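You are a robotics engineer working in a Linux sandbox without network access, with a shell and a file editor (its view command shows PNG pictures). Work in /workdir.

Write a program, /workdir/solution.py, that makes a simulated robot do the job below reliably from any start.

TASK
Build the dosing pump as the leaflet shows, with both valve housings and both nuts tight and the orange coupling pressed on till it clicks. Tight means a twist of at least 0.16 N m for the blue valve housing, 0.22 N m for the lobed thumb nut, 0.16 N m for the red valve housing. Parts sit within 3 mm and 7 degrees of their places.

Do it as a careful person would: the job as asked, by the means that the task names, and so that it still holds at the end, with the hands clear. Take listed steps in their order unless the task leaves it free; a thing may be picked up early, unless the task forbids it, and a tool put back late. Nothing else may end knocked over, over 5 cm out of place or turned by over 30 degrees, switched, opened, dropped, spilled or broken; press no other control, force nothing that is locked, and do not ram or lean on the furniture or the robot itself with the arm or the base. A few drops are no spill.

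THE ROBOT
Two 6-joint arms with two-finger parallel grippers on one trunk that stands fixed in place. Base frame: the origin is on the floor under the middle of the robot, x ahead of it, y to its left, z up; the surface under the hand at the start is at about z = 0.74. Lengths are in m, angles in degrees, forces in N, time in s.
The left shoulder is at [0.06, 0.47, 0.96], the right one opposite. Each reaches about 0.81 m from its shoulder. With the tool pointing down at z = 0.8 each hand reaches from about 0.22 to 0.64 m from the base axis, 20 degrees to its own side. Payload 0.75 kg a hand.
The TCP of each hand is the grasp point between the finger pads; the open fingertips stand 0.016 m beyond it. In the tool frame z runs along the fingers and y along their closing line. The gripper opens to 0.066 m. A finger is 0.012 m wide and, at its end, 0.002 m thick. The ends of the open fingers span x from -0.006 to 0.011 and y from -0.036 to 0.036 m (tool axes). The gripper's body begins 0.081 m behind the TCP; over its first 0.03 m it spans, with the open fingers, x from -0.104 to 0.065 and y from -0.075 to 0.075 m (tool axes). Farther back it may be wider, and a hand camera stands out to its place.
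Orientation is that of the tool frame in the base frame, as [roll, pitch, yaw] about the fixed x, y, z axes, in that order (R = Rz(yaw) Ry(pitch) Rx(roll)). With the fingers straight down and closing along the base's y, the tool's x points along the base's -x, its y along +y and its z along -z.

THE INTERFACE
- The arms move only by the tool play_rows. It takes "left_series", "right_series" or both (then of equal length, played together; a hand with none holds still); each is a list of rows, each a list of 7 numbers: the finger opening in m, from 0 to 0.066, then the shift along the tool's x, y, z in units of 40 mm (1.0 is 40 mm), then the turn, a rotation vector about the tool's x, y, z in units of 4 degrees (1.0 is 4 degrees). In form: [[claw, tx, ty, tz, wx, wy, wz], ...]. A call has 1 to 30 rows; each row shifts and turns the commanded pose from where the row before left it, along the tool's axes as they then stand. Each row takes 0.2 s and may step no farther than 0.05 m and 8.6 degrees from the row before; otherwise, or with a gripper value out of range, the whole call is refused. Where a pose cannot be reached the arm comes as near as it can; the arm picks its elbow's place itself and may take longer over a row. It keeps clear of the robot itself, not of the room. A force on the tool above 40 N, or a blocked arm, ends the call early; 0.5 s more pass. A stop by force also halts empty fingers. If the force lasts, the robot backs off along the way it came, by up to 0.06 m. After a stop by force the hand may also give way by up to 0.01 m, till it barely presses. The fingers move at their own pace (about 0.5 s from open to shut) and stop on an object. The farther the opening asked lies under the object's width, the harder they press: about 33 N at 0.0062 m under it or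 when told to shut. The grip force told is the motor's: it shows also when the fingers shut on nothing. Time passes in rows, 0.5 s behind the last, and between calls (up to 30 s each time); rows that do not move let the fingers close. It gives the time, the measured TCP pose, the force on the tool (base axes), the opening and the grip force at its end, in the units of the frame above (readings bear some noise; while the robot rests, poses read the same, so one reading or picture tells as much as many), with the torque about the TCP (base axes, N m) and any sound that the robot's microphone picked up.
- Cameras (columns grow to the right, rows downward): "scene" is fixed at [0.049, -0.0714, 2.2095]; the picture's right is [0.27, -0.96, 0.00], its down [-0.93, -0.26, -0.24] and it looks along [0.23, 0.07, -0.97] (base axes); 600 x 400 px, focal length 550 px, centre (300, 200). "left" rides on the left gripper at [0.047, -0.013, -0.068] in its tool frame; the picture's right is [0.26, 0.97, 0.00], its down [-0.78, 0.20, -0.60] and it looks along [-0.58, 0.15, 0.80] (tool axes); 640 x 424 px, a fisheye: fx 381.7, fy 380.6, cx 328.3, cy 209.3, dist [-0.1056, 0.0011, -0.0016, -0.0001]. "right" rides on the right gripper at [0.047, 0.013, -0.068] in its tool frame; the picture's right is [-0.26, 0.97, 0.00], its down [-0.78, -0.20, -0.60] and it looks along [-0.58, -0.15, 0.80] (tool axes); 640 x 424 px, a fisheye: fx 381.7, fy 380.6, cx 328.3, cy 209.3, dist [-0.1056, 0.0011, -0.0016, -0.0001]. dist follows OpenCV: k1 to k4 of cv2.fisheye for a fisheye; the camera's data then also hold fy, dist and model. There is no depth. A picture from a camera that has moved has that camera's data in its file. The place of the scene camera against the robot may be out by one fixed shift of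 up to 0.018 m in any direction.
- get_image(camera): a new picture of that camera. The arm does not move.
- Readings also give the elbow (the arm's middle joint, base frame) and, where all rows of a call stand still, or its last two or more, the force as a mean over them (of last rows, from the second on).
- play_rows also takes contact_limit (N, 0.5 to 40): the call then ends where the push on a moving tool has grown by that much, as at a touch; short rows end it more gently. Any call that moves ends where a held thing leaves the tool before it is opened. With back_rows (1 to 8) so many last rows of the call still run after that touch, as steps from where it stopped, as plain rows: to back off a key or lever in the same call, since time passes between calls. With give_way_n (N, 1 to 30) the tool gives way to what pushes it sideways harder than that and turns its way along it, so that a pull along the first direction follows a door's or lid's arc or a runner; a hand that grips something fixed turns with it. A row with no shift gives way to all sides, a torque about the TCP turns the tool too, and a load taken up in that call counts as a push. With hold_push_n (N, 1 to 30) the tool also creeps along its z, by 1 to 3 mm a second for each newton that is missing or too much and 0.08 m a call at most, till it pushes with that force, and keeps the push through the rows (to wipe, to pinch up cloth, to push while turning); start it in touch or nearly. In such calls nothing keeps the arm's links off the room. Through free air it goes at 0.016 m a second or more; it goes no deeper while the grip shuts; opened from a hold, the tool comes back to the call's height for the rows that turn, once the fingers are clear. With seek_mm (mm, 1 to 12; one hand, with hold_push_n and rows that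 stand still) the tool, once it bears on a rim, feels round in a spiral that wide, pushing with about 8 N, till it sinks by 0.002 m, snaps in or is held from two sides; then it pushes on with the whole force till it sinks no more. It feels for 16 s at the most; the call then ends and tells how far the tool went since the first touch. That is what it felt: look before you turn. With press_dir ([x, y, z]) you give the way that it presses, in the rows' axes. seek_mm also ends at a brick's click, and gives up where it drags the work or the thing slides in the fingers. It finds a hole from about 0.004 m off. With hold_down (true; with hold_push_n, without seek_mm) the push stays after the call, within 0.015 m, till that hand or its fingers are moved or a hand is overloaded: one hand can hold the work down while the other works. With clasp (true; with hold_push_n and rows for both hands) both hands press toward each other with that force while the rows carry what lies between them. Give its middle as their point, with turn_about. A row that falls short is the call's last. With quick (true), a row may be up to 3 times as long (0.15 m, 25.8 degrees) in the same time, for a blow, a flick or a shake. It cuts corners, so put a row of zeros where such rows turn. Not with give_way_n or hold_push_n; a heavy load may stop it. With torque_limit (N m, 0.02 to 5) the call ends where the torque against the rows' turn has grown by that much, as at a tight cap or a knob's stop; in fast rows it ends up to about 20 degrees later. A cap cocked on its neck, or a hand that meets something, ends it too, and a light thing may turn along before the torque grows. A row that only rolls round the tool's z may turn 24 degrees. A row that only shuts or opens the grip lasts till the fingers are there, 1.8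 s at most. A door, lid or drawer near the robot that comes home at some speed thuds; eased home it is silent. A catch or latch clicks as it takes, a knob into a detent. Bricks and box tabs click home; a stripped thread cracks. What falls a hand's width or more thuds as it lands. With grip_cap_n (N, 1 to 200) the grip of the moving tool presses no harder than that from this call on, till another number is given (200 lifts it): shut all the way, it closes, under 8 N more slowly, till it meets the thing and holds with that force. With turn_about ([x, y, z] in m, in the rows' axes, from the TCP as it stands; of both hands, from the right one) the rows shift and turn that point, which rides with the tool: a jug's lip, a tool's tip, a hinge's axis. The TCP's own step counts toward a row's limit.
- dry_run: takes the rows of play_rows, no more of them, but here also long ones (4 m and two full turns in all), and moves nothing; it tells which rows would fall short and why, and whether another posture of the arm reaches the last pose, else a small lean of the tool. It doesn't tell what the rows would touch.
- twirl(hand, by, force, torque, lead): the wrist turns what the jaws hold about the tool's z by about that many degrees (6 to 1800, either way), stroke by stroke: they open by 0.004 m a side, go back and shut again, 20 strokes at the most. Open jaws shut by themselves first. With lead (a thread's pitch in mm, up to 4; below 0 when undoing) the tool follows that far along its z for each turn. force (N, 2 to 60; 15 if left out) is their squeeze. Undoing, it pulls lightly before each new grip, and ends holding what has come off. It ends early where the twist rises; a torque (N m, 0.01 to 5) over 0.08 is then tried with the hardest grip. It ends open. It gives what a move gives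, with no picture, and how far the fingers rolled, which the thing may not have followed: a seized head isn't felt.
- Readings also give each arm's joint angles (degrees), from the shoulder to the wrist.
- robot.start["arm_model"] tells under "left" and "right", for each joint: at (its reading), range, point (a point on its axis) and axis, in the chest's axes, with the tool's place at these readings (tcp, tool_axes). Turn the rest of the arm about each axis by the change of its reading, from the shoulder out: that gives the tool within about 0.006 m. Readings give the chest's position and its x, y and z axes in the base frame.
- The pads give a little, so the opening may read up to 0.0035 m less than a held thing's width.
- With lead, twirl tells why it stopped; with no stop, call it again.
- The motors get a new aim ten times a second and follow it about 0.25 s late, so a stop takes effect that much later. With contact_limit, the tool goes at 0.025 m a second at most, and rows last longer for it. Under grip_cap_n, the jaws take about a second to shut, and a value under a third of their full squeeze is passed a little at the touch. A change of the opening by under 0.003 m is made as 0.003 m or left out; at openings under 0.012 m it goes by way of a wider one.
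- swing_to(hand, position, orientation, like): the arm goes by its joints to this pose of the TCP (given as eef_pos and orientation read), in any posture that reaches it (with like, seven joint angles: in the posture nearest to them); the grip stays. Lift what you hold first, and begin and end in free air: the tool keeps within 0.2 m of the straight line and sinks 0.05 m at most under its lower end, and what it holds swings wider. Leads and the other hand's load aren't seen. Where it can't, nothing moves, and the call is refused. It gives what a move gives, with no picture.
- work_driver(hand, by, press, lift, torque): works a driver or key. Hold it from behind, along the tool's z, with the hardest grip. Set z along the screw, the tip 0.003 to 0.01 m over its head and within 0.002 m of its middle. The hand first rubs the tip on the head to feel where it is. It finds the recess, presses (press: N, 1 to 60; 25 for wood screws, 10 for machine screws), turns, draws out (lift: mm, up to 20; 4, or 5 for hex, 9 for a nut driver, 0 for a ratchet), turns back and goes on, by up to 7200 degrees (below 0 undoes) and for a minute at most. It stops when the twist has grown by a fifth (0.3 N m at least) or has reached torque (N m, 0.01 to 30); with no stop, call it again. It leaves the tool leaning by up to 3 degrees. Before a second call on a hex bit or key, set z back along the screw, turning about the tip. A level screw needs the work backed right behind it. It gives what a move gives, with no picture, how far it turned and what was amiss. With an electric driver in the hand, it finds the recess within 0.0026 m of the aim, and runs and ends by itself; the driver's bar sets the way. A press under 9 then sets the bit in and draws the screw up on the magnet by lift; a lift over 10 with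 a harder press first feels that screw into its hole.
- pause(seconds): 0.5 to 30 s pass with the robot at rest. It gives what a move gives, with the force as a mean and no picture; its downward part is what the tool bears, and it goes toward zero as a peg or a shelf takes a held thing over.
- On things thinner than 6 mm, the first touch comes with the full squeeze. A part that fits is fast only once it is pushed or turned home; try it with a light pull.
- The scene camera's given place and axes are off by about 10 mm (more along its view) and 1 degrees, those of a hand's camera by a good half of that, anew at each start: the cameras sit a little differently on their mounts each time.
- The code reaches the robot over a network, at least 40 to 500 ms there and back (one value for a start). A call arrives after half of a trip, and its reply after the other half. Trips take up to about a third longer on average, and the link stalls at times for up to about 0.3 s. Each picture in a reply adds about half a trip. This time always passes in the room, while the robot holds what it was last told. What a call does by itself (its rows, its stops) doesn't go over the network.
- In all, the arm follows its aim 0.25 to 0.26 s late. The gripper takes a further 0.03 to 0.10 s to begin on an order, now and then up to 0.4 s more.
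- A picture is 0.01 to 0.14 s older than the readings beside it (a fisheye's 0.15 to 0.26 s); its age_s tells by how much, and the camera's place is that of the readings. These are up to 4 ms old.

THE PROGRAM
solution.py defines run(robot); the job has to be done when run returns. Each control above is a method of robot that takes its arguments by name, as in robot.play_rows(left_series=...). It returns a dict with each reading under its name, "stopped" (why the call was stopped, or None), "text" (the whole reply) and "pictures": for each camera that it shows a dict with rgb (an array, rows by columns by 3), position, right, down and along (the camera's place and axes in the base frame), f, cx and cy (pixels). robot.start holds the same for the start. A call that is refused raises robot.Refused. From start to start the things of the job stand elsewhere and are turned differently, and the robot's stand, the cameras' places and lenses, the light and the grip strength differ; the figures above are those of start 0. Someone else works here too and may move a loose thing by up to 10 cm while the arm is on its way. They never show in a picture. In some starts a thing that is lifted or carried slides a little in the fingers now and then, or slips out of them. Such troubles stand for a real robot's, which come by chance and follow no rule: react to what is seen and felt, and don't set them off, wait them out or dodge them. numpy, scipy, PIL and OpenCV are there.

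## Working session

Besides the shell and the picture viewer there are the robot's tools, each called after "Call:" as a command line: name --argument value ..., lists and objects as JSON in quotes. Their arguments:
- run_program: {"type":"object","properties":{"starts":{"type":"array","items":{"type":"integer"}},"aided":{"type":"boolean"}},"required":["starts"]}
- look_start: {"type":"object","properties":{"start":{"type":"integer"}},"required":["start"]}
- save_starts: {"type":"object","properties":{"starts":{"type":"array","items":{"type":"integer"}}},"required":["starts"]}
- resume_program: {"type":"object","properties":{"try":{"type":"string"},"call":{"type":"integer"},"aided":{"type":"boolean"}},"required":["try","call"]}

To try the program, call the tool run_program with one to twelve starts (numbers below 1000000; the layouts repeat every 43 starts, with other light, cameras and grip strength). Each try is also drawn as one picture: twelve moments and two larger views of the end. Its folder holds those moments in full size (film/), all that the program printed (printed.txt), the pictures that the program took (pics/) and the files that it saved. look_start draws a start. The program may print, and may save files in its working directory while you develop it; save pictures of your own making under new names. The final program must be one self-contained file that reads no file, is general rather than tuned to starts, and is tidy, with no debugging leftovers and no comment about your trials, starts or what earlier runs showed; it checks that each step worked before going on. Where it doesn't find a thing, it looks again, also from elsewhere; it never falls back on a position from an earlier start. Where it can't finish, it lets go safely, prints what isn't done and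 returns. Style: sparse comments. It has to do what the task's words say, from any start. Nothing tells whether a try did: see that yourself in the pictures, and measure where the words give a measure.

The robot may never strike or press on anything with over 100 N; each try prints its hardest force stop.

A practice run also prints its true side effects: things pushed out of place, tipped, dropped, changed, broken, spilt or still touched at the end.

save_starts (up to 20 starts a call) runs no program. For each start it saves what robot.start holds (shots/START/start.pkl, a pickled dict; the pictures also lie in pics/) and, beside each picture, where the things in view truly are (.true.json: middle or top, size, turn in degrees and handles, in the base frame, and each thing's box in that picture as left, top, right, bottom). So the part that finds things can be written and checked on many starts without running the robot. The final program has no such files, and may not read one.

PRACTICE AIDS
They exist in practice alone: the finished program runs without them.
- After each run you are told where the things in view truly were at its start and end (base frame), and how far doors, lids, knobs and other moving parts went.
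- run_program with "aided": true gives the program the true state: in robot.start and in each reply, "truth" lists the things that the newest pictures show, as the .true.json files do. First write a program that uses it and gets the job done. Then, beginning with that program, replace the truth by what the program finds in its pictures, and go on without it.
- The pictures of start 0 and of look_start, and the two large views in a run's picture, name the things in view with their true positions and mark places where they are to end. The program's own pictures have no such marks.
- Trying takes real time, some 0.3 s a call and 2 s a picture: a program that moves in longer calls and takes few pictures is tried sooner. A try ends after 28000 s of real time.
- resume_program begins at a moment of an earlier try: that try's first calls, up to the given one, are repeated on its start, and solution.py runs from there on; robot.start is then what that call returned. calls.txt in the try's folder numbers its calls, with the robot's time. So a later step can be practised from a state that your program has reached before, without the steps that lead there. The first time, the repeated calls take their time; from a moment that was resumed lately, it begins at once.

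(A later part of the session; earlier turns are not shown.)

```bash
cd /workdir; cat src/c_vision.py src/d_arm.py
```

```text
# ---------------------------------------------------------------- pictures

def against_mat(rgb):
    """Log redness, blueness and brightness, each relative to the green mat near by."""
    log = np.log(cv2.GaussianBlur(rgb.astype(np.float32), (0, 0), 0.8) + 8)
    full = np.dstack([log[..., 0] - log[..., 1], log[..., 2] - log[..., 1], log[..., 1]])
    small = full[::4, ::4]
    u, v, w = small.transpose(2, 0, 1)
    green = (u < -0.1) & (u > -0.6) & (v < 0.12) & (v > -0.4) & (w > 3.9) & (u + v < -0.2)
    if green.sum() < 50:
        return full - np.float32([-0.3, -0.07, 5.1])
    usual = np.median(small[green], 0)
    mat = cv2.erode(np.float32(green & (length(small[..., :2] - usual[:2]) < 0.07)), np.ones((3, 3)))[..., None]
    both = np.dstack([small * mat, mat])
    near, far = cv2.GaussianBlur(both, (0, 0), 5), cv2.GaussianBlur(both, (0, 0), 18)
    wide = (far[..., :3] + 1e-3 * usual) / (far[..., 3:] + 1e-3)
    local = (near[..., :3] + 0.02 * wide) / (near[..., 3:] + 0.02)
    return full - cv2.resize(np.float32(local), rgb.shape[1::-1])


def colours(rgb):
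    u, v, w = against_mat(rgb).transpose(2, 0, 1)
    warm, dark = (u > 0.15) & (v < -0.2), (w < -0.85) & (abs(u - 0.2) < 0.3) & (abs(v - 0.15) < 0.3)
    greyish = (u < 0.5) & (v > -0.15) & (v < 0.33) & ~dark
    return {'mat': (np.hypot(u, v) < 0.075) & (w > -0.85),
            'red': (u > 0.7) & (v > -0.3),
            'orange': warm & (u > 0.65) & (v < -0.3),
            'yellow': warm & (u <= 0.65),
            'blue': (v > 0.36) & (u < 0.08),
            'teal': (u < -0.2) & (abs(v) < 0.2),
            'dark': dark,
            'pale': (u > 0.065) & greyish,
            'clear': (u > 0.02) & (u + v > 0.06) & greyish}


class View:
    """A hand camera's picture with the readings that go with it."""

    def __init__(self, arm, picture):
        self.arm, self.joints, self.opening = arm, arm.joints, arm.opening
        self.read = camera_frame(picture) @ inv(arm.mount)
        self.f = np.array([picture['f'], picture['fy']])
        self.centre = np.array([picture['cx'], picture['cy']])
        self.dist = np.r_[np.asarray(picture['dist'])[::-1], 1]
        self.rgb = picture['rgb']
        self.size = np.array(self.rgb.shape[1::-1])
        soft = cv2.GaussianBlur(self.rgb.astype(np.float32), (0, 0), 0.6)
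        self.image = soft @ np.float32([[1 / 3, 1.8, 0], [1 / 3, -1.8, -1.8], [1 / 3, 0, 1.8]])
        self.colour = colours(self.rgb)
        self.settle()

    def locate(self):
        self.tool = self.arm.true_pose(self.read, self.joints)
        self.pose = self.tool @ self.arm.camera()
        self.eye = self.pose[:3, 3]

    def moved(self, tool):
        """The view as it would be from another pose of the tool, to tell what would show."""
        other = copy(self)
        other.pose = tool @ self.arm.camera()
        other.eye = other.pose[:3, 3]
        return other

    def settle(self):
        """Takes over the arm's present calibration."""
        self.locate()
        hidden = np.zeros(self.rgb.shape[:2], np.uint8)
        for side in (1, -1):
            for piece in FINGER:
                self.paint(hidden, apply(self.tool, on_finger(piece, side, self.opening)), bent=True)
        grow = 7 if self.arm.calibrated else 41
        self.hidden = cv2.dilate(hidden, np.ones((grow, grow), np.uint8)) > 0
        self.hidden |= ~self.within(np.mgrid[:self.size[0], :self.size[1]].T, 2)

    def cover(self, bodies):
        for body in bodies:
            for prism in body.shape.prisms:
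                P = apply(body.pose, prism.corners)
                if self.within(self.project(P)).any():
                    self.paint(self.hidden.view(np.uint8), P, bent=len(P) == 8)

    def project(self, P):
        Q = (P - self.eye) @ self.pose[:3, :3]
        r = length(Q[..., :2]) + 1e-9
        angle = np.minimum(np.arctan2(r, Q[..., 2]), 1.45)
        return Q[..., :2] * (angle * np.polyval(self.dist, angle ** 2) / r)[..., None] * self.f + self.centre

    def ground(self, uv, z):
        m = (np.asarray(uv, float) - self.centre) / self.f
        angle = bent = length(m) + 1e-9
        for _ in range(8):
            angle = bent / np.polyval(self.dist, angle ** 2)
        ray = np.concatenate([m * (np.sin(angle) / bent)[..., None], np.cos(angle)[..., None]], -1)
        ray = ray @ self.pose[:3, :3].T
        return self.eye + ray * ((z - self.eye[2]) / np.minimum(ray[..., 2], -0.05))[..., None]

    def paint(self, mask, P, origin=(0, 0), bent=False):
        if bent:
            P = (P[:, None, None] + (P[:, None] - P[:, None, None]) * np.linspace(0, 0.5, 3)[:, None]).reshape(-1, 3)
        cv2.fillConvexPoly(mask, cv2.convexHull(np.int32((self.project(P) - origin) * 8)), 1, shift=3)

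    def pick(self, mask, uv):
        i = np.clip(np.round(uv).astype(int), 0, self.size - 1)
        return mask[i[..., 1], i[..., 0]]

    def within(self, uv, border=5):
        return ((uv > border) & (uv < self.size - border)).all(-1) & (length((uv - self.centre) / self.f) < 0.88)

    def scale(self, p):
        """Millimetres per pixel at a point."""
        return length(p - self.eye) / self.f[0]

    def shows(self, P, others=()):
        uv = self.project(P)
        seen = self.within(uv) & ~self.pick(self.hidden, uv)
        for body in others:
            to = body.middle - self.eye
            near = length(cross(unit(P - self.eye), to)) < np.hypot(body.shape.radius, body.shape.height / 2) + 2
            near &= seen
            if near.any():
                back = inv(body.pose)
                eye, Q = apply(back, self.eye), apply(back, P[near])
                seen[near] = ~body.shape.hides(eye, Q + 2.5 * unit(eye - Q), 0.7)
        return seen

    @cached_property
    def to_edges(self):
        """For each of eight directions, how far each pixel is from an edge that runs across it."""
        soft = cv2.GaussianBlur(self.image, (0, 0), 0.7)
        dx, dy = (cv2.Sobel(soft, -1, *order, scale=0.25) for order in ((1, 0), (0, 1)))
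        ways = np.float32([(np.cos(a), np.sin(a)) for a in np.arange(8) * np.pi / 8])
        slopes = np.array([length(c * dx + s * dy) for c, s in ways])
        least, out = np.maximum(0.85 * slopes.max(0), 8), []
        for slope, way in zip(slopes, ways):
            beside = np.maximum(*(ndimage.shift(slope, sign * way[::-1], order=1) for sign in (1, -1)))
            out.append(cv2.distanceTransform(np.uint8(slope < np.maximum(least, beside)), cv2.DIST_L2, 3))
        return np.array(out)

    def across(self, P, along):
        """The normals in the picture of lines through these points."""
        return unit(self.project(P + 0.1 * along) - self.project(P))[:, ::-1] * [1, -1]

    def nearness(self, uv, normal, width):
        """How near each pixel is to an edge with that normal; neutral where the view is blocked."""
        way = np.round(np.arctan2(normal[:, 1], normal[:, 0]) * 8 / np.pi).astype(int) % 8
        u, v = np.clip(np.round(uv).astype(int), 0, self.size - 1).transpose(2, 0, 1)
        return np.where(self.hidden[v, u], 0.3, np.exp(-0.5 * (self.to_edges[way, v, u] / width) ** 2))

    def seek_edges(self, P, along, reach):
        """For each point, the normal of its line in the picture, the nearest edge on it and its strength."""
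        uv, normal = self.project(P), self.across(P, along)
        tangent = normal[:, ::-1] * [-1, 1]
        t = np.arange(-reach - 1.5, reach + 1.51, 0.5)
        profile = 0
        for aside in (-0.8, 0, 0.8):
            p = np.float32((uv + aside * tangent)[:, None] + t[:, None] * normal[:, None])
            profile = profile + cv2.remap(self.image, p[..., 0], p[..., 1], cv2.INTER_LINEAR) / 3
        slope, t = length(profile[:, 4:] - profile[:, :-4]), t[3:-3]
        peak = (slope[:, 1:-1] >= slope[:, :-2]) & (slope[:, 1:-1] > slope[:, 2:])
        worth = np.sqrt(slope[:, 1:-1]) * peak * np.exp(-0.7 * (t / reach) ** 2)
        i, j = np.arange(len(P)), worth.argmax(1)
        a, b, c = slope[i, j], slope[i, j + 1], slope[i, j + 2]
        off = t[j] + np.clip(0.25 * (a - c) / np.minimum(a - 2 * b + c, -1e-6), -0.5, 0.5)
        return normal, uv + off[:, None] * normal, b * peak[i, j]


def camera_frame(picture):
    u, _, v = np.linalg.svd(np.array([picture['right'], picture['down'], picture['along']]).T)
    return frame(np.array(picture['position']) * 1000, u @ v)


class Sight:
    """The edges of one thing as found in one picture."""

    def __init__(self, view, pose, P, along, reach):
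        self.view, self.expected = view, len(P)
        self.P, self.along, self.normal, self.found = P, along, P[:, :2], P[:, :2]
        if len(P):
            normal, found, strength = view.seek_edges(apply(pose, P), along @ pose[:3, :3].T, reach)
            good = strength > 7
            self.P, self.along, self.normal, self.found = P[good], along[good], normal[good], found[good]
        self.weight = np.ones(len(self.P))

    @classmethod
    def of(cls, view, body, reach, others=()):
        P, along = body.shape.outline(apply(inv(body.pose), view.eye), 3 * view.scale(body.middle))
        seen = view.shows(apply(body.pose, P), [b for b in others if b is not body])
        return cls(view, body.pose, P[seen], along[seen], reach)

    def miss(self, pose):
        return ((self.view.project(apply(pose, self.P)) - self.found) * self.normal).sum(1)

    def reweigh(self, pose, width):
        self.weight = 1 / (1 + (self.miss(pose) / width) ** 2) ** 2

    def support(self, pose):
        return (abs(self.miss(pose)) < 1.0).sum() / max(self.expected, 30)

    def equations(self, pose):
        """Normal equations for a nudge of the thing."""
        P = apply(pose, self.P)
        uv = self.view.project(P + 0.05 * np.vstack([np.zeros(3), np.eye(3)])[:, None])
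        slope = ((uv[1:] - uv[0]) * self.normal).sum(-1).T / 0.05
        J = np.hstack([slope, cross(P - pose[:3, 3], slope)])
        weighted = J.T * self.weight
        return weighted @ J, -weighted @ ((uv[0] - self.found) * self.normal).sum(1)


class Traced:
    """A thing's outline just as one picture shows it, free of the model's small faults."""

    def __init__(self, view, body, others):
        sight, self.height = Sight.of(view, body, 3, others), body.shape.height
        miss = sight.miss(body.pose)
        across = at_height(sight.normal, 0) @ view.pose[:3, :3].T @ body.pose[:3, :3]
        sight.P = sight.P + across
        P = sight.P - across * (1 + miss / (sight.miss(body.pose) - miss))[:, None]
        self.P, self.along = P[abs(miss) < 2.5], sight.along[abs(miss) < 2.5]

    def outline(self, eye, step):
        return self.P, self.along


def scan(view, body, others, spins, slides, width):
    """The poses, out of so many turns and a grid of slides, in which the thing's outline best meets the edges."""
    P, along = body.shape.outline(apply(inv(body.pose), view.eye), 5 * view.scale(body.middle))
    P, along = apply(body.pose, P), along @ body.pose[:3, :3].T
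    seen = np.flatnonzero(view.shows(P, others))
    if len(seen) < 10:
        return []
    P, along, flat = P[seen[::len(seen) // 250 + 1]], along[seen[::len(seen) // 250 + 1]], slides.reshape(-1, 3)
    score = np.array([view.nearness(view.project(apply(spin, P) + flat[:, None]),
                                    view.across(apply(spin, P), along @ spin[:3, :3].T), width).mean(1) for spin in spins])
    score = score.reshape(len(spins), *slides.shape[:2])
    peaks = np.flatnonzero(score == ndimage.maximum_filter(score, (3, 5, 5)))
    return [shifted(spins[i // len(flat)] @ body.pose, flat[i % len(flat)])
            for i in peaks[np.argsort(-score.flat[peaks])][:5]]


def fit(views, body, doubt, others=(), reaches=(6, 3, 2), hinge=None):
    """Moves the body onto its edges; doubt says how far it may be off along and about the hinge's axes."""
    start, A = body.pose, np.eye(6)
    if hinge is not None:
        A[:3, 3:] = cross(np.eye(3), hinge[:3, 3] - start[:3, 3]).T
        A = np.kron(np.eye(2), hinge[:3, :3].T) @ A
    prior = A.T @ np.diag(1 / doubt ** 2) @ A
    for reach in reaches:
        sights = [Sight.of(view, body, reach, others) for view in views]
        for width in (reach, reach / 2, reach / 2.5):
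            H, b = prior.copy(), prior @ gap(body.pose, start)
            for sight in sights:
                sight.reweigh(body.pose, width)
                dH, db = sight.equations(body.pose)
                trust = 1 / (1 + len(sight.P) / 60)
                H, b = H + trust * dH, b + trust * db
            body.pose = nudged(body.pose, np.linalg.solve(H, b))
    return sights


def match(view, body, others, doubt, span, turns=(0,)):
    """Seeks the thing within span of its pose; tells how well its edges agree, how many do, and its pose."""
    others, scale = [b for b in others if b is not body], view.scale(body.middle)

    def settled(pose, reaches):
        probe = Body(body.kind, pose, body.shape)
        sight = fit([view], probe, doubt, others, reaches)[0]
        moved = gap(body.pose, probe.pose)
        cost = 0.003 * length(moved[:2]) + (body.kind == 'base') * abs(moved[5]) * 22 / np.sqrt(len(sight.P) + 1)
        return sight.support(probe.pose) - cost, len(sight.P), probe.pose

    step = max(2.5 * scale, span / 14)
    line = np.arange(-int(span / step), int(span / step) + 1) * step
    poses = scan(view, body, others, [swung(np.eye(4), body.middle, a) for a in turns],
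                 np.array([[(x, y, 0) for y in line] for x in line]), max(2.0, 0.6 * step / scale))
    best = max((settled(pose, (6, 4, 2.5)) for pose in [body.pose] + poses), key=front)
    steps = 1.4 * np.array([(1, 0, 0), (-1, 0, 0), (0, 1, 0), (0, -1, 0)])
    return max([best] + [settled(shifted(best[2], step), (3, 2.5)) for step in steps], key=front)


def track(view, body, others, hinge, most):
    """A held thing's pose: as before, unless the edges that tell two poses apart show that it slid or tipped."""
    P, along, tips = body.shape.P, body.shape.along, body.kind != 'ball'

    def settled(pose, doubt):
        probe = Body(body.kind, pose, body.shape)
        return fit([view], probe, np.array(doubt), others, (5, 3, 2.5), hinge)[0].support(probe.pose), probe.pose

    def edges(pose):
        Q = apply(pose, P)
        uv, normal = view.project(Q), view.across(Q, along @ pose[:3, :3].T)
        return uv, normal, view.shows(Q, others), view.nearness(uv[None], normal, 1.5)[0]

    def favour(pose):
        (uv, normal, seen, near), (uv1, _, seen1, near1) = edges(stay), edges(pose)
        telling = seen & seen1 & (abs(((uv1 - uv) * normal).sum(1)) > 2.5)
        return (near1 - near)[telling].sum() / (telling.sum() + 20)

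    support, stay = settled(body.pose, [0.2, 0.3, 0.4, 0.003, 0.01, 0.003])
    spins = [hinge @ frame(R=rot_y(tip * DEG)) @ inv(hinge) for tip in (range(-24, 25, 2) if tips else [0])]
    poses = scan(view, body, others, spins, np.arange(4, -most, -1.0)[:, None, None] * UP, 2.5)
    found = [settled(pose, [0.4, 0.3, 2, 0.004, 0.05 if tips else 0.004, 0.004]) for pose in poses]
< truncated lines 302-310 >
...0.15, 0.2]) * DEG
# How far the camera's mount, the joints' zeros and the arm's foot may be off.
ARM_DOUBT = np.r_[spread(7, 0.5), np.array([0.6, 0.6, 0.6, 1.5, 1.5, 3]) * DEG, spread(5, 0.5)]
OPEN, SHOULDER = 66.0, np.eye(6)[1]
# How far the shoulder gives way for each mm that the arm reaches out.
SAG = 0.003 * DEG * SHOULDER
# The joints' stiffness in N mm per radian, and that of the whole arm against an upward push in N per mm.
JOINT_SPRING, STIFFNESS = np.array([140, 200, 300, 100, 160, 100]) * 1e3, 0.7


class Arm:
    def __init__(self, robot, name):
        self.robot, self.name = robot, name
        self.side = 1 if name == 'left' else -1
        start = robot.start
        self.shoulder = (np.array(start['arm_model'][name]['point'][1]) + start['chest position']) * 1000
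        self.error, self.calibrated, self.mount = np.zeros(18), False, None
        self.lag, self.trace = np.zeros(6), []
        self.asked, self.held, self.grasp, self.first_grasp, self.traced, self.seen = OPEN, None, None, None, None, 0.0
        self.note(start)

    def note(self, reply):
        self.reply = reply
        axes = Rotation.from_euler('xyz', reply[self.name + '_orientation'], degrees=True).as_matrix()
        self.read = frame(np.array(reply[self.name + '_eef_pos']) * 1000, axes)
        signs = np.array([-self.side, 1, 1, -self.side, 1, -self.side])
        self.joints = np.array(reply[self.name + '_joint angles'])[[0, 1, 3, 4, 5, 6]] * signs * DEG
        fine = self.motor_joints(self.read)
        if fine is not None and abs(fine - self.joints).max() < 0.3 * DEG:
            self.joints = fine
        self.opening = reply[self.name + '_grip_width'] * 1000
        self.force, self.moment = np.array(reply[self.name + '_wrist_force']), np.array(reply[self.name + '_moment'])
        return reply

    @property
    def pose(self):
        return self.true_pose(self.read, self.joints)

    @property
    def azimuth(self):
        return wrap(heading(self.pose[:, 1]) - np.pi / 2)

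    @property
    def tilt(self):
        along = rot_z(-self.azimuth) @ self.pose[:3, 2]
        return np.arctan2(along[0], -along[2])

    # Kinematics: motor_ is what the readings say, true_ has the calibration applied.

    def chain(self, q):
        turret = rot_z(q[0])
        forearm = turret @ rot_y(q[1] + q[2])
        rolled = forearm @ rot_z(q[3])
        tool = rolled @ rot_y(q[4]) @ rot_z(q[5])
        elbow = self.shoulder + turret @ rot_y(q[1]) @ UPPER_ARM
        wrist = elbow + FOREARM * forearm[:, 2]
        points = np.array([self.shoulder, self.shoulder, elbow, wrist, wrist, wrist])
        axes = np.array([UP, turret[:, 1], turret[:, 1], forearm[:, 2], rolled[:, 1], tool[:, 2]])
        return frame(wrist + HAND * tool[:, 2], tool), points, axes

    def motor_pose(self, q):
        return self.chain(q)[0]

    def motor_joints(self, T):
        w = T[:3, 3] - HAND * T[:3, 2] - self.shoulder
        upper, kink = length(UPPER_ARM), np.arctan2(UPPER_ARM[0], UPPER_ARM[2])
        c = (w @ w - upper ** 2 - FOREARM ** 2) / (2 * upper * FOREARM)
        if abs(c) > 1:
            return None
        bend = np.arccos(c)
        lift = np.arctan2(length(w[:2]), w[2]) - np.arctan2(FOREARM * np.sin(bend), upper + FOREARM * c)
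        M = (rot_z(heading(w)) @ rot_y(lift + bend)).T @ T[:3, :3]
        return np.array([heading(w), lift - kink, bend + kink, heading(M[:, 2]), lean(M), np.arctan2(M[2, 1], -M[2, 0])])

    def jacobian(self, q, point):
        _, points, axes = self.chain(q)
        return np.hstack([cross(axes, point - points), axes]).T

    def foot(self):
        return nudged(frame(self.shoulder), self.error[12:]) @ frame(-self.shoulder)

    def camera(self):
        return nudged(self.mount, self.error[:6])

    def true_at(self, q):
        return self.foot() @ self.motor_pose(q + self.error[6:12])

    def true_pose(self, read, q):
        return self.true_at(q) @ inv(self.motor_pose(q)) @ read

    def camera_slopes(self, view):
        """How the camera of this view moves with each of the errors."""
        error, slopes = self.error, []
        for step in np.eye(18) * 1e-4:
            self.error = error + step
            slopes.append(gap(view.pose, self.true_pose(view.read, view.joints) @ self.camera()) / 1e-4)
        self.error = error
        return np.array(slopes).T

    def solve(self, T):
        """The joint readings at which the tool truly is at T, or None."""
        q = self.motor_joints(inv(self.foot()) @ T)
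        if q is None:
            return None
        q = q - self.error[6:12]
        return q if (q > JOINT_LOW).all() and (q < JOINT_HIGH).all() else None

    # Motion. A joint moves only once its command leads it by its friction; lag is that lead.

    def reach(self, q):
        return length((self.motor_pose(q)[:3, 3] - self.shoulder)[:2])

    def band(self, q):
        return FRICTION * np.r_[1, np.clip(0.25 + self.reach(q) / 620, 0.6, 1.25), 1, 1, 1, 1]

    def series(self, poses):
        steps = [inv(A) @ B for A, B in zip(poses, poses[1:])]
        return {self.name + '_series': [
            [self.asked / 1000, *(s[:3, 3] / 40).tolist(), *(rotvec(s[:3, :3]) / DEG / 4).tolist()] for s in steps]}

    def rows(self, poses, **options):
        for i in range(0, len(poses) - 1, 30):
            self.note(self.robot.play_rows(**self.series(poses[i:i + 31]), **options))
            if self.reply['stopped'] or 'out of reach' in self.reply['text']:
                return False
        return True

    def allows(self, path):
        """Whether the robot would follow these joint readings without meeting itself."""
        path = np.array([self.joints, *path])
        along = np.r_[0, np.cumsum(abs(np.diff(path, axis=0)).max(1) + 1e-6)]
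        poses = [self.motor_pose(np.array([np.interp(s, along, q) for q in path.T])) for s in np.linspace(0, along[-1], 31)]
        try:
            return 'fall short' not in self.robot.dry_run(**self.series(poses))['text']
        except self.robot.Refused:
            return False

    def command(self, aims, speed=40.0, rest=0, **options):
        """Takes the command through these joint angles, speed mm a row at the most."""
        last = self.joints + self.lag
        poses = [self.motor_pose(last)]
        for aim in aims:
            count = 1
            while True:
                part = [self.motor_pose(q) for q in np.linspace(last, aim, count + 1)]
                steps = np.array([gap(A, B) for A, B in zip(part, part[1:])])
                excess = max(length(steps[:, :3]).max() / speed, length(steps[:, 3:]).max() / (8.4 * DEG))
                if excess <= 1:
                    break
                count = int(count * excess) + 1
            poses += part[1:]
            last = aim
        done = self.rows(poses + poses[-1:] * rest, **options)
        self.lag = (last - self.joints) * done
        return done

    def settle_lag(self, before):
        """A joint that has moved since then is led by just its friction."""
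        moved, band = self.joints - before, self.band(self.joints)
        stirred = abs(moved) > STIR * np.where(moved * self.lag < 0, 4, 1)
        self.lag = np.where(stirred, np.sign(moved) * band, np.clip(self.lag, -1.3 * band, 1.3 * band))

    def drive(self, path, free=True, **options):
        """Runs through these joint readings."""
        aims, lag, last = [], self.lag, self.joints
        for q in path:
            lag = np.where(abs(q - last) > 0.1 * DEG, np.sign(q - last) * self.band(q), lag)
            aims.append(q + lag - SAG * (self.reach(q) - self.reach(self.joints)))
            last = q
        done = self.command(aims, **options)
        if done and free:
            self.lag = lag
        return done

    def step(self, miss, point, sink):
        """One small move: down by sink with the whole arm, and by miss mostly with the wrist."""
        care = np.r_[1, 1, 0.5, np.ones(3) * 0.5 / DEG]
        effort = np.array([0.7, 4, 3, 0.2, 0.2, 0.1]) / DEG / (1 + abs(sink))
        A = self.jacobian(self.joints, point) * care[:, None]
        fall = np.linalg.solve(A.T @ A + np.eye(6) * (0.03 / DEG) ** 2, A[2] * care[2] * -sink)
        move = fall + np.linalg.solve(A.T @ A + np.diag(effort ** 2), A.T @ (miss * care))
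        if move[1] * fall[1] < 0:
            move[1] = 0
        way = np.sign(np.r_[move[0], fall[1], move[2:]])
        slack = np.maximum(0.7 * self.band(self.joints) - way * self.lag, 0)
        slack *= np.r_[0.5, 1, 0.7, 0.5, 0.5, 0.5] * np.minimum(abs(move) / (0.1 * DEG) + SHOULDER, 1)
        before = self.joints
        done = self.command([self.joints + self.lag + move + way * slack], speed=12)
        self.settle_lag(before)
        return done

    def approach(self, goal, point, within=1.2):
        """Comes down onto the goal in shrinking steps, minding most the point given in the tool's axes."""
        lowest, pushed, waited = np.inf, 0.0, 0
        for _ in range(30):
            here = self.pose
            miss = np.r_[apply(goal, point) - apply(here, point), gap(here, goal)[3:]]
            aside, above = length(miss[:2]), -miss[2]
            self.trace.append(np.r_[miss[:3], miss[3:] / DEG].round(1))
            if above < -4:
                self.rise(6 - above)
                lowest = np.inf
                continue
            astray = aside > within * (1 + waited / 4) or length(miss[3:]) > 2 * DEG
            if above < 0.7 and not astray:
                return True
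            if above < lowest - 0.5:
                lowest, pushed = above, 0.0
            if pushed > (7 if self.held else 16) or (self.held and self.force[2] > 13) or aside > 40 or waited > 5:
                break
            sink = min(0.55 * above + 0.5, 30)
            if astray:
                sink = max(min(sink, 0.7 * above - 0.5 * aside), 0.05)
                waited += sink < 1
            pushed += sink
            if not self.step(0.7 * miss * [1, 1, 0, 1, 1, 1], apply(here, point), sink):
                break
        return False

    def rise(self, height):
        top = shifted(self.pose, height * UP)
        for _ in range(10):
            miss = gap(self.pose, top)
            if miss[2] < 4 or not self.step(0.6 * miss * [1, 1, 0, 1, 1, 1], self.pose[:3, 3], -min(miss[2], 35)):
                return

    def swing(self, centre, angle, first=None, **options):
        """Turns the tool on about the upright through centre as far as it reaches, on the circle of a first pose if given."""
        here = self.pose if first is None else swung(first, centre, heading(self.pose[:, 1]) - heading(first[:, 1]))
        angles = np.linspace(0, angle, int(abs(angle) / (8 * DEG)) + 2)[1:]
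        path = list(takewhile(lambda q: q is not None, (self.solve(swung(here, centre, a)) for a in angles)))
        return bool(path) and self.drive(path, free=self.asked > 0, **options)

    def tow(self, shift):
        """Drags what the fingers hold along the bench, then takes the pull off."""
        goal = shifted(self.pose, shift)
        for _ in range(20):
            miss = gap(self.pose, goal)
            aim = self.solve(nudged(self.pose, miss * min(0.6, 8 / length(miss[:3]))))
            if length(miss[:2]) < 4 or aim is None or not self.command([aim + self.lag], speed=6):
                break
        self.command([self.joints])

    def down(self):
        """Straight down in the axes of the commanded pose."""
        return self.motor_pose(self.joints + self.lag)[:3, :3].T @ -UP

    def press(self, force, rows=3, **options):
        """Lets the robot push straight down by feel, or pull up with a force below zero."""
        before, way = self.joints, (np.sign(force) * self.down()).tolist()
        self.rows([np.eye(4)] * (rows + 1), hold_push_n=abs(force), press_dir=way, **options)
        self.settle_lag(before)
        if 'now the measured one' in self.reply['text']:
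            self.lag = np.zeros(6)

    def bear(self, force, point, speed=12):
        """Pushes hard and straight down with a point of the tool: each joint is led as far as its load asks."""
        missing = (self.force - force * UP) * [0.6, 0.6, 1]
        lead = self.jacobian(self.joints, apply(self.read, point))[:3].T @ missing / JOINT_SPRING
        return self.command([self.joints + self.lag + lead], speed=speed, rest=3)

    def relax(self):
        """Takes the push off bit by bit, so that the hand neither drops nor jumps when it lets go."""
        ease, level = 0.5 * self.band(self.joints) * SHOULDER, self.pose[2, 3]
        for _ in range(5):
            excess = np.clip((self.force[2] - 3) / STIFFNESS, 0, 7)
            aim, lag = self.motor_joints(shifted(self.motor_pose(self.joints + self.lag), excess * UP)), self.lag
            if aim is None:
                return
            self.command([aim - ease])
            self.lag, ease = lag - ease, 0
            if self.force[2] < 6 or self.pose[2, 3] > level + 0.6:
                return

    def grip(self, opening, rows=1, **options):
        self.asked = float(np.clip(opening, 0, OPEN))
        before = self.joints
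        self.rows([np.eye(4)] * (rows + 1), **options)
        self.lag = self.lag + before - self.joints

    def hold(self, body, tool):
        """Notes how the thing sits in the tool; the fingers centre what they grip from outside."""
        self.held, self.grasp = body, inv(tool) @ body.pose
        if body.kind != 'seal':
            aside, most = apply(self.grasp, GRIPS[body.kind][1] * UP)[1], 1.5 if body.kind == 'nut' else 0.5
            self.grasp[1, 3] += np.clip(aside, -most, most) - aside

    def look(self):
        time.sleep(0.35)
        picture = self.robot.get_image(camera=self.name)['pictures'][self.name]
        if self.mount is None:
            self.mount = inv(self.read) @ camera_frame(picture)
        view = View(self, picture)
        if self.held:
            self.held.pose = view.tool @ self.grasp
        return view

    def home(self):
        return np.array([self.side * 15, -18, 112, 0, 86, 0]) * DEG

    def survey_poses(self, variant=0):
        """Views over this arm's half of the bench, with the wrist turned many ways."""
        dx, dy, turn = ((0, 0, 0), (-45, 40, 35), (25, -45, -30))[variant % 3]
        for x, y, z, azimuth, tilt, roll in (
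                (240, 400, 975, 15, -14, 0), (250, 520, 975, 20, -12, 0), (430, 520, 975, -35, 0, 15), (500, 330, 975, 10, 12, -15),
                (450, 170, 975, -25, 15, 12), (390, 60, 965, -60, 5, -10), (270, 90, 975, 5, -12, 0),
                (300, 190, 975, -100, -5, 15), (330, 330, 975, -70, -15, -15), (400, 230, 965, 55, -5, 10)):
            axes = pointing(self.side * (azimuth + turn) * DEG, tilt * DEG) @ rot([self.side * roll * DEG, 0, 0])
            T = frame((x + dx, self.side * (y + dy), z), axes)
            if self.solve(T) is not None:
                yield T
```

```bash
cd /workdir; cat src/e_find.py src/f_room.py
```

```text
# ---------------------------------------------------------------- finding things

# kind: how many there are, their colour
STOCK = {'cage': (2, 'teal'), 'coupling': (1, 'orange'), 'sleeve': (1, 'yellow'), 'spacer': (2, 'yellow'),
         'nut': (2, 'dark'), 'seal': (1, 'blue'), 'blue': (1, 'blue'), 'red': (1, 'red'), 'base': (1, 'pale'),
         'yoke': (1, 'pale'), 'gland': (1, 'pale'), 'piston': (1, 'pale'), 'barrel': (1, 'clear'),
         'seat': (2, 'pale'), 'ball': (2, 'pale')}
NAMES = {kind: kind + ' housing' * (kind in ('blue', 'red')) for kind in STOCK}
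LANDMARKS = ('cage', 'coupling', 'sleeve', 'spacer', 'nut', 'seal', 'gland', 'seat')
# The leans at which a thing that has fallen can come to rest, besides upright.
LEANS = {'seat': (90, 180), 'cage': (90, 180), 'blue': (90, 180), 'red': (90, 180), 'coupling': (90, 180),
         'barrel': (90,), 'spacer': (90,), 'sleeve': (90,), 'piston': (96.4,), 'gland': (90, 118.4, 180), 'nut': (64, 90, 180)}
FLAT = np.array([15, 15, 0.01, 1e-4, 1e-4, 0.3])


def standing(p, yaw=0.0):
    return frame((p[0], p[1], TABLE), rot_z(yaw))


def lying(kind, p, yaw, lean=90 * DEG):
    shape, axes = SHAPES[kind], rot_z(yaw) @ rot_y(lean)
    heart = axes[:, 2] * min(shape.height / 2, 25)
    return frame((p[0] - heart[0], p[1] - heart[1], TABLE - (shape.corners @ axes[2]).min()), axes)


def fallen(kind, p):
    """The poses other than upright in which a thing can rest at p."""
    return [lying(kind, p, yaw * DEG, lean * DEG) for lean in LEANS.get(kind, ())
            for yaw in range(0, 360 if lean < 180 else 1, 10 if kind == 'piston' else 20)]


class Patch:
    """How well a thing's silhouette agrees with the colours of one picture."""

    def __init__(self, view, body):
        self.share = self.score = self.weight = self.clear = self.own = 0.0
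        self.gone = False
        uv = view.project(apply(body.pose, body.shape.corners))
        if not view.within(view.project(body.middle), -30):
            return
        band = int(np.clip(4 / view.scale(body.middle), 3, 12))
        origin = np.int32(uv.min(0)) - band - 2
        size = np.int32(uv.max(0)) + band + 3 - origin
        shape = np.zeros(size[::-1], np.uint8)
        prisms = body.shape.prisms[:1] if body.kind in ('red', 'base') else body.shape.prisms
        for prism in prisms:
            view.paint(shape, apply(body.pose, prism.corners), origin, bent=len(prism.poly) == 4)
        if body.kind == 'seal':
            holes = [np.zeros_like(shape) for _ in range(2)]
            for hole, z in zip(holes, (1, body.shape.height - 1)):
                view.paint(hole, apply(body.pose, body.shape.marks[0] * [1, 1, 0] + z * UP), origin)
            shape &= 1 - (holes[0] & holes[1])
        around = cv2.dilate(shape, cv2.getStructuringElement(cv2.MORPH_ELLIPSE, (2 * band + 1,) * 2)) > shape
        open_, own, mat = (crop(m, origin, size) for m in
                           (~view.hidden, view.colour[STOCK[body.kind][1]], view.colour['mat']))
        inside, around = (shape > 0) & open_, around & open_
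        if inside.sum() < 15 or around.sum() < 15:
            return
        self.share, self.clear, self.own = inside.sum() / shape.sum(), mat[around].mean(), own[inside].mean()
        self.score = (self.own + 1 - mat[inside].mean()) / 2 - own[around].mean() - 0.3 * (1 - self.clear)
        self.gone = min(self.share, self.clear, mat[inside].mean()) > 0.93 and view.scale(body.middle) < 0.9
        self.weight = self.share ** 2 / view.scale(body.middle) if self.share > 0.4 else 0.0


def crop(mask, origin, size):
    out = np.zeros(size[::-1], bool)
    low, high = np.maximum(origin, 0), np.minimum(origin + size, mask.shape[::-1])
    if (high > low).all():
        out[low[1] - origin[1]:high[1] - origin[1], low[0] - origin[0]:high[0] - origin[0]] = \
            mask[low[1]:high[1], low[0]:high[0]]
    return out


def best_views(views, body, count):
    return sorted(views, key=lambda view: -Patch(view, body).weight)[:count]


def agreement(views, body):
    """The silhouette's score over the pictures, minding most those in which nothing is in the way."""
    patches = [Patch(view, body) for view in views]
    weight = np.array([p.weight * (0.15 + p.clear) for p in patches])
    return weight @ [p.score for p in patches] / (weight.sum() + 0.05)


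def climb(views, body, steps):
    """Slides and turns the thing on the bench to where its silhouette agrees best."""
    views = best_views(views, body, 5)
    moves = [np.eye(6)[0], np.eye(6)[1]]
    if body.kind in ('base', 'yoke') or is_lying(body.pose):
        moves.append(np.eye(6)[5] / max(body.shape.radius, body.shape.height / 3))
    best = agreement(views, body)
    for step in steps:
        for _ in range(8):
            before = best
            for move in moves:
                for sign in (1, -1):
                    middle = frame(body.middle)
                    trial = Body(body.kind, nudged(middle, sign * step * move) @ inv(middle) @ body.pose)
                    score = agreement(views, trial)
                    if score > best:
                        best, body.pose = score, trial.pose
                        break
            if best == before:
                break
    return best


def mat_at_barb(views, body):
    """How much of the mat shows where the red housing's barb would be."""
    barb = apply(body.pose, np.linspace(54, 66, 7)[:, None] * UP)
    return np.mean([view.pick(view.colour['mat'], view.project(barb)) for view in best_views(views, body, 4)])


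def refine(views, body, others):
    """Fits a thing on the bench to its edges; tells how well they agree."""
    def support(pose):
        return np.mean([Sight.of(view, Body(body.kind, pose), 2.5, others).support(pose) for view in views])

    views = best_views(views, body, 4)
    doubt = FLAT * [0.4, 0.4, 1, 1, 1, 1 if body.kind in ('nut', 'yoke') or is_lying(body.pose) else 1e-3]
    spins = np.arange(0, 72, 12) * DEG if body.kind == 'nut' else [0]
    probes = [Body(body.kind, body.pose @ frame(R=rot_z(spin))) for spin in spins]
    for probe in probes:
        fit(views, probe, doubt, others, (8, 4, 2.5))
    body.pose = max((probe.pose for probe in probes), key=support)
    return support(body.pose)


def way_up(views, body, others):
    """Finds in which way a thing that may have fallen has come to rest; tells how well its edges agree."""
    probes = [Body(body.kind, pose) for pose in [body.pose, standing(body.middle)] + fallen(body.kind, body.middle)]
    distinct, ranked = [], []
    for probe in sorted(probes, key=lambda probe: -climb(views, probe, (4, 1.5))):
        if len(distinct) < 8 and all(length(probe.pose[:3, 2] - axis) > 0.35 for axis in distinct):
            distinct.append(probe.pose[:3, 2])
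            refine(views, probe, others)
            alone = [Body(body.kind, probe.pose) for _ in views]
            support = np.mean([fit([view], b, spread(0.7, 0.3), others, (4, 2.5))[0].support(b.pose) for view, b in zip(views, alone)])
            # The few edges of an upturned seat fit an upright one too.
            handicap = 0.4 * (body.kind == 'seat' and probe.pose[2, 2] < -0.9)
            ranked.append((support + agreement(views, probe) - handicap, support, probe.pose))
    note('  ways', *['%.0f/%.0f %.2f %.2f;' % (lean(T) / DEG, heading(T[:, 2]) / DEG, s, t - s) for t, s, T in sorted(ranked, key=front, reverse=True)[:5]])
    _, support, body.pose = max(ranked, key=front)
    return support


def guesses(view, kind, anyhow=False):
    """Places where a patch of the picture might be a thing of this kind, with their scores."""
    shape = SHAPES[kind]
    mask = cv2.morphologyEx(np.uint8(view.colour[STOCK[kind][1]] & ~view.hidden), cv2.MORPH_CLOSE, np.ones((3, 3)))
    out = []
    for contour in cv2.findContours(mask, cv2.RETR_LIST, cv2.CHAIN_APPROX_NONE)[0]:
        moments = cv2.moments(contour)
        if moments['m00'] < 25 or cv2.contourArea(contour, True) > 0:
            continue
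        z = TABLE + {'base': 20, 'red': 21, 'piston': 40}.get(kind, shape.height / 2)
        p = view.ground(np.array([moments['m10'], moments['m01']]) / moments['m00'], z)
        area = moments['m00'] * view.scale(p) ** 2 / shape.area
        if not (172 < p[0] < 850 and abs(p[1]) < 750 and 0.25 < area < 3):
            continue
        rim = view.ground(contour[:, 0], z)[:, :2]
        if kind in ('base', 'yoke'):
            centre, sides, angle = cv2.minAreaRect(np.float32(rim))
            yaw = wrap(2 * (angle * DEG + (sides[0] > sides[1]) * np.pi / 2)) / 2
            poses = [standing(centre, yaw)] + [standing(p, yaw * DEG) for yaw in range(-75, 91, 15)]
        elif kind == 'red':
            poses = [standing(p)] + [lying(kind, p, yaw * DEG) for yaw in range(0, 180, 15)]
        elif kind == 'piston':
            foot = view.ground(contour[:, 0], TABLE)
            near = foot[length(foot - view.eye).argmin()]
            poses = [standing(near + shape.radius * unit((near - view.eye) * [1, 1, 0]))]
        else:
            poses = [standing(p)]
        poses += fallen(kind, p) if anyhow else []
        body = max((Body(kind, pose) for pose in poses), key=lambda b: Patch(view, b).score)
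        patch = Patch(view, body)
        if patch.score > 0.15 and patch.clear > 0.3:
            out.append((patch, body))
    return out


def apart(a, b):
    """Whether two things on the bench leave each other room; a ball may lie inside the seal."""
    if {a.kind, b.kind} == {'ball', 'seal'}:
        return True
    for one, other in ((a, b), (b, a)):
        prism = one.shape.prisms[0]
        p = apply(inv(one.pose), other.middle)
        if lean(one.pose) < 0.5 and (prism.normal @ p[:2] - prism.offset).max() < 8:
            return False
    return length((a.middle - b.middle)[:2]) > 20


def search(views, kinds, known=(), ground=None):
    """The things of these kinds that the pictures show, best first; none where the ground is known to be taken."""
    found = []
    for kind in kinds:
        tried = []
        for patch, body in sorted((g for view in views for g in guesses(view, kind, bool(known))), key=lambda g: -g[0].score):
            if len(tried) > 12 or any(length(body.middle - p) < 6 for p in tried):
                continue
            tried.append(body.middle)
            if all(apart(body, other) for other in known) and agreement(views, body) > 0.1:
                climb(views, body, (8, 3, 1) if kind in ('base', 'yoke', 'piston') else (2, 1))
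                tried.append(body.middle)
                found.append((agreement(views, body), body))
    chosen = []
    for score, body in sorted(found, key=lambda f: -f[0]):
        body.score = score
        others = list(known) + chosen
        free = body.middle[0] > 185 if ground is None else ground[cell(body.middle)] < TABLE + 10
        if (score > 0.3 and free and sum(b.kind == body.kind for b in others) < STOCK[body.kind][0]
                and all(apart(body, other) for other in others)):
            chosen.append(body)
    return chosen


# ---------------------------------------------------------------- calibration

def landmarks(views):
    """Things seen in several pictures, each with its edges there; needs no calibration."""
    groups = []
    seen = [(patch.score, view, body) for view in views for kind in LANDMARKS for patch, body in guesses(view, kind)
            if patch.score > 0.55 and patch.share > 0.9]
    taken = []
    for _, view, body in sorted(seen, key=lambda s: -s[0]):
        if any(view is v and not apart(body, b) for v, b in taken):
            continue
        taken.append((view, body))
        sight = fit([view], body, FLAT)[0]
        for first, sights in groups:
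            if first.kind == body.kind and length(first.middle - body.middle) < 35:
                sights.append(sight)
                break
        else:
            groups.append((body, [sight]))
    return [group for group in groups if len(group[1]) > 1]


def adjust(arms, groups, widths):
    """Finds the arms' errors and the things' places that agree best with the edges seen."""
    views = list({id(s.view): s.view for _, sights in groups for s in sights}.values())
    for width in widths:
        size = 18 * len(arms) + 6 * len(groups) + 6 * len(views)
        prior = np.r_[np.tile(ARM_DOUBT, len(arms)), np.tile(FLAT * [9, 9, 1, 1, 1, 1], len(groups)),
                      np.tile(spread(0.25, 0.06), len(views))] ** -2
        H, b = np.diag(prior), np.zeros(size)
        b[:18 * len(arms)] = -np.concatenate([arm.error for arm in arms]) * prior[:18 * len(arms)]
        slopes = [view.arm.camera_slopes(view) for view in views]
        for k, (body, sights) in enumerate(groups):
            for sight in sights:
                sight.reweigh(body.pose, width)
                dH, db = sight.equations(body.pose)
                v, a = views.index(sight.view), arms.index(sight.view.arm)
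                lever = -np.eye(6)
                lever[:3, 3:] = cross(np.eye(3), sight.view.eye - body.pose[:3, 3]).T
                J = np.hstack([lever @ slopes[v], np.eye(6), lever])
                at = np.r_[18 * a + np.arange(18), 18 * len(arms) + 6 * k + np.arange(6),
                           size - 6 * len(views) + 6 * v + np.arange(6)]
                trust = 2 / np.sqrt(len(sight.P) / 8 + 1)
                H[np.ix_(at, at)] += trust * J.T @ dH @ J
                b[at] += trust * J.T @ db
        x = np.linalg.solve(H, b)
        for a, arm in enumerate(arms):
            arm.error = arm.error + x[18 * a:18 * a + 18]
        for k, (body, _) in enumerate(groups):
            body.pose = nudged(body.pose, x[18 * len(arms) + 6 * k:][:6])
        for view in views:
            view.locate()


def calibrate(arms, views):
    """Works out the arms' errors from the pictures; tells the things that they show."""
    if not arms[0].calibrated:
        adjust(arms, landmarks(views), (40, 20, 10, 6, 4, 2, 1.5))
    for arm in arms:
        arm.calibrated = True
    for reaches in ((6, 4), (3, 2)):
        for view in views:
            view.settle()
        found = search(views, list(STOCK))
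        for reach in reaches:
            groups = [(b, [Sight.of(v, b, reach, found) for v in views if v.within(v.project(b.middle), -60)])
                      for b in found if b.kind not in ('red', 'ball', 'nut')]
            adjust(arms, [(b, [s for s in sights if len(s.P) > 8]) for b, sights in groups], (reach, reach / 2))
    return found


# ---------------------------------------------------------------- room for the hand

CELL, CORNER, CELLS = 2.0, np.array([60.0, -780.0]), (430, 780)
PLATFORM, PEDESTAL = np.array([174.0, 0, 865.0]), 108.0
MARGINS = (1, 3, 5, 8, 12, 18)


def block(xs, ys, zs, step=6.0):
    grid = np.meshgrid(*[np.linspace(a, b, int((b - a) / step) + 2) for a, b in (xs, ys, zs)])
    P = np.stack(grid, -1).reshape(-1, 3)
    return P[((P == P.min(0)) | (P == P.max(0))).any(1)]


PAD_CORNERS = np.array([[-6, 0, 16], [11, 0, 16]])
HAND_POINTS = np.vstack([block((-37, 30), (-75, 75), (-111, -81)), block((-104, -37), (-20, 20), (-111, -86)),
                         block((30, 65), (-25, 25), (-105, -70)), block((-42, 42), (-45, 45), (-220, -111), 9)])
FINGER_POINTS = np.vstack([(piece[:4] + (piece[4:8] - piece[:4]) * t).T @ [(1 - a) * (1 - b), (1 - a) * b, a * (1 - b), a * b]
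                           for piece in (FINGER[0], FINGER[1][[0, 1, 2, 3, 8, 9, 10, 11]], FINGER[1][8:])
                           for t in np.linspace(0, 1, 13)
                           for a in np.linspace(0, 1, 7) for b in np.linspace(0, 1, 3)] + [PAD_CORNERS])


def hand_points(opening):
    return np.vstack([HAND_POINTS, on_finger(FINGER_POINTS, 1, opening), on_finger(FINGER_POINTS, -1, opening)])


def fouls_stand(arm, q):
    """Whether the robot, which goes by its readings, might refuse these for coming too near its own stand."""
    P = apply(arm.motor_pose(q), HAND_POINTS) - [6, 0, 10]
    if P[:, 0].min() > PLATFORM[0]:
        return False
    by_pedestal = (length((P - arm.shoulder)[:, :2]) < PEDESTAL) & (P[:, 2] < arm.shoulder[2])
    return (by_pedestal | (P[:, 0] < PLATFORM[0]) & (P[:, 2] < PLATFORM[2])).any()


def cell(P):
    i = ((P[..., :2] - CORNER) / CELL + 0.5).astype(int)
    return np.clip(i[..., 0], 0, CELLS[0] - 1), np.clip(i[..., 1], 0, CELLS[1] - 1)


def disc(radius):
    return cv2.getStructuringElement(cv2.MORPH_ELLIPSE, (2 * int(round(radius / CELL)) + 1,) * 2)


def stamp(heights, body):
    for prism in body.shape.prisms:
        P = apply(body.pose, prism.corners)
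        mask = np.zeros(CELLS, np.uint8)
        cv2.fillConvexPoly(mask, cv2.convexHull(np.int32((P[:, :2] - CORNER)[:, ::-1] / CELL * 8)), 1, shift=3)
        heights[mask > 0] = np.maximum(heights[mask > 0], P[:, 2].max())


def bare_mat(views):
    P = np.dstack([*(np.mgrid[:CELLS[0], :CELLS[1]] * CELL + CORNER[:, None, None]), np.full(CELLS, TABLE)])
    seen, bare = np.zeros(CELLS), np.zeros(CELLS)
    for view in views:
        uv = view.project(P)
        clear = view.within(uv) & ~view.pick(view.hidden, uv)
        seen += clear
        bare += clear & view.pick(view.colour['mat'], uv)
    return (bare > 0) & (bare >= 0.2 * seen)


def clutter(mat, bodies):
    """Heights for what covers the mat besides the parts: low for small things, a steep wall for large ones."""
    parts = np.zeros(CELLS, np.float32)
    for body in bodies:
        stamp(parts, body)
    on_bench = np.maximum.accumulate(cv2.morphologyEx(np.uint8(mat), cv2.MORPH_OPEN, disc(8)), 0) > 0
    covered = np.uint8(on_bench & ~mat & (cv2.dilate(parts, disc(8)) == 0))
    wall = cv2.distanceTransform(cv2.morphologyEx(covered, cv2.MORPH_OPEN, disc(30)), cv2.DIST_L2, 5) * CELL
    ground = np.float32(TABLE + np.minimum(4 * wall, 260) + 6 * cv2.morphologyEx(covered, cv2.MORPH_OPEN, disc(4)))
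    ground[~on_bench] = TABLE - 1
    ground[:cell(PLATFORM)[0]] = PLATFORM[2]
    return ground


class Room:
    """A height map of all that stands on the bench, widened by each of the margins."""

    def __init__(self, ground, bodies):
        heights = ground.copy()
        for body in bodies:
            stamp(heights, body)
        self.maps = [cv2.dilate(heights, disc(margin)) for margin in MARGINS]

    def clearance(self, T, points):
        """The widest margin that the hand keeps; close to the fingertips less is asked for underneath."""
        P = apply(T, points)
        at, leeway = cell(P), 0.25 * (16 - points[:, 2])
        kept = 0
        for margin, heights in zip(MARGINS, self.maps):
            if (P[:, 2] - heights[at] < np.minimum(margin, leeway)).any():
                break
            kept = margin
        return kept

    def meets(self, bodies):
        """Whether any of these things would stand on, or close by, something in the room."""
        heights = np.zeros(CELLS, np.float32)
        for body in bodies:
            stamp(heights, body)
        return (self.maps[2][heights > 0] > TABLE).any()

    def passable(self, arm, path, points):
        for a, b in zip(path, path[1:]):
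            for q in np.linspace(a, b, int(abs(b - a).max() / (1.5 * DEG)) + 2):
                P = apply(arm.true_at(q), points)
                if (P[:, 2] < self.maps[-2][cell(P)] + 14).any():
                    return False
        return True

    def rising(self, arm, T, points):
        """Joint readings above T, step by step; at the end of its reach the hand leans as it rises."""
        out, axis = [], rot_z(heading(T[:3, 3] - arm.shoulder))[:, 1]
        for _ in range(12):
            for angle in (0, -4, 4, -8, 8, -12):
                above = frame(T[:3, 3] + 20 * UP, rot(angle * DEG * axis) @ T[:3, :3])
                q = arm.solve(above)
                if q is not None and (angle == 0 or self.clearance(above, points) > 3):
                    break
            else:
                break
            T = above
            out.append(q)
        return out

    def route(self, arm, goal, points):
        """Joint readings that lead up, across and down onto the goal."""
        end = arm.solve(goal)
        if end is None:
            raise Trouble('a place is out of reach')
        up, down = ([q] + self.rising(arm, T, points) for q, T in ((arm.joints, arm.pose), (end, goal)))
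        home, choices = arm.home(), []
        for i in range(len(up)):
            for j in range(len(down)):
                if self.passable(arm, [up[i]] * 2, points) and self.passable(arm, [down[j]] * 2, points):
                    choices.append((i, j))
        for pull in (0, 0.25, 0.5, 1):
            for i, j in sorted(choices, key=lambda c: sum(c) + 0.1 * abs(c[0] - c[1]))[::2]:
                drawn = [q + pull * (home - q) * [0, 1, 1, 0, 0, 0] for q in (up[i], down[j])] if pull else []
                path = up[1:i + 1][::-2][::-1] + drawn + down[j:0:-2] + [end]
                if self.passable(arm, [up[i], *drawn, down[j]], points):
                    if arm.allows(path):
                        return path
                    break
        raise Trouble('no free way for the hand')
```

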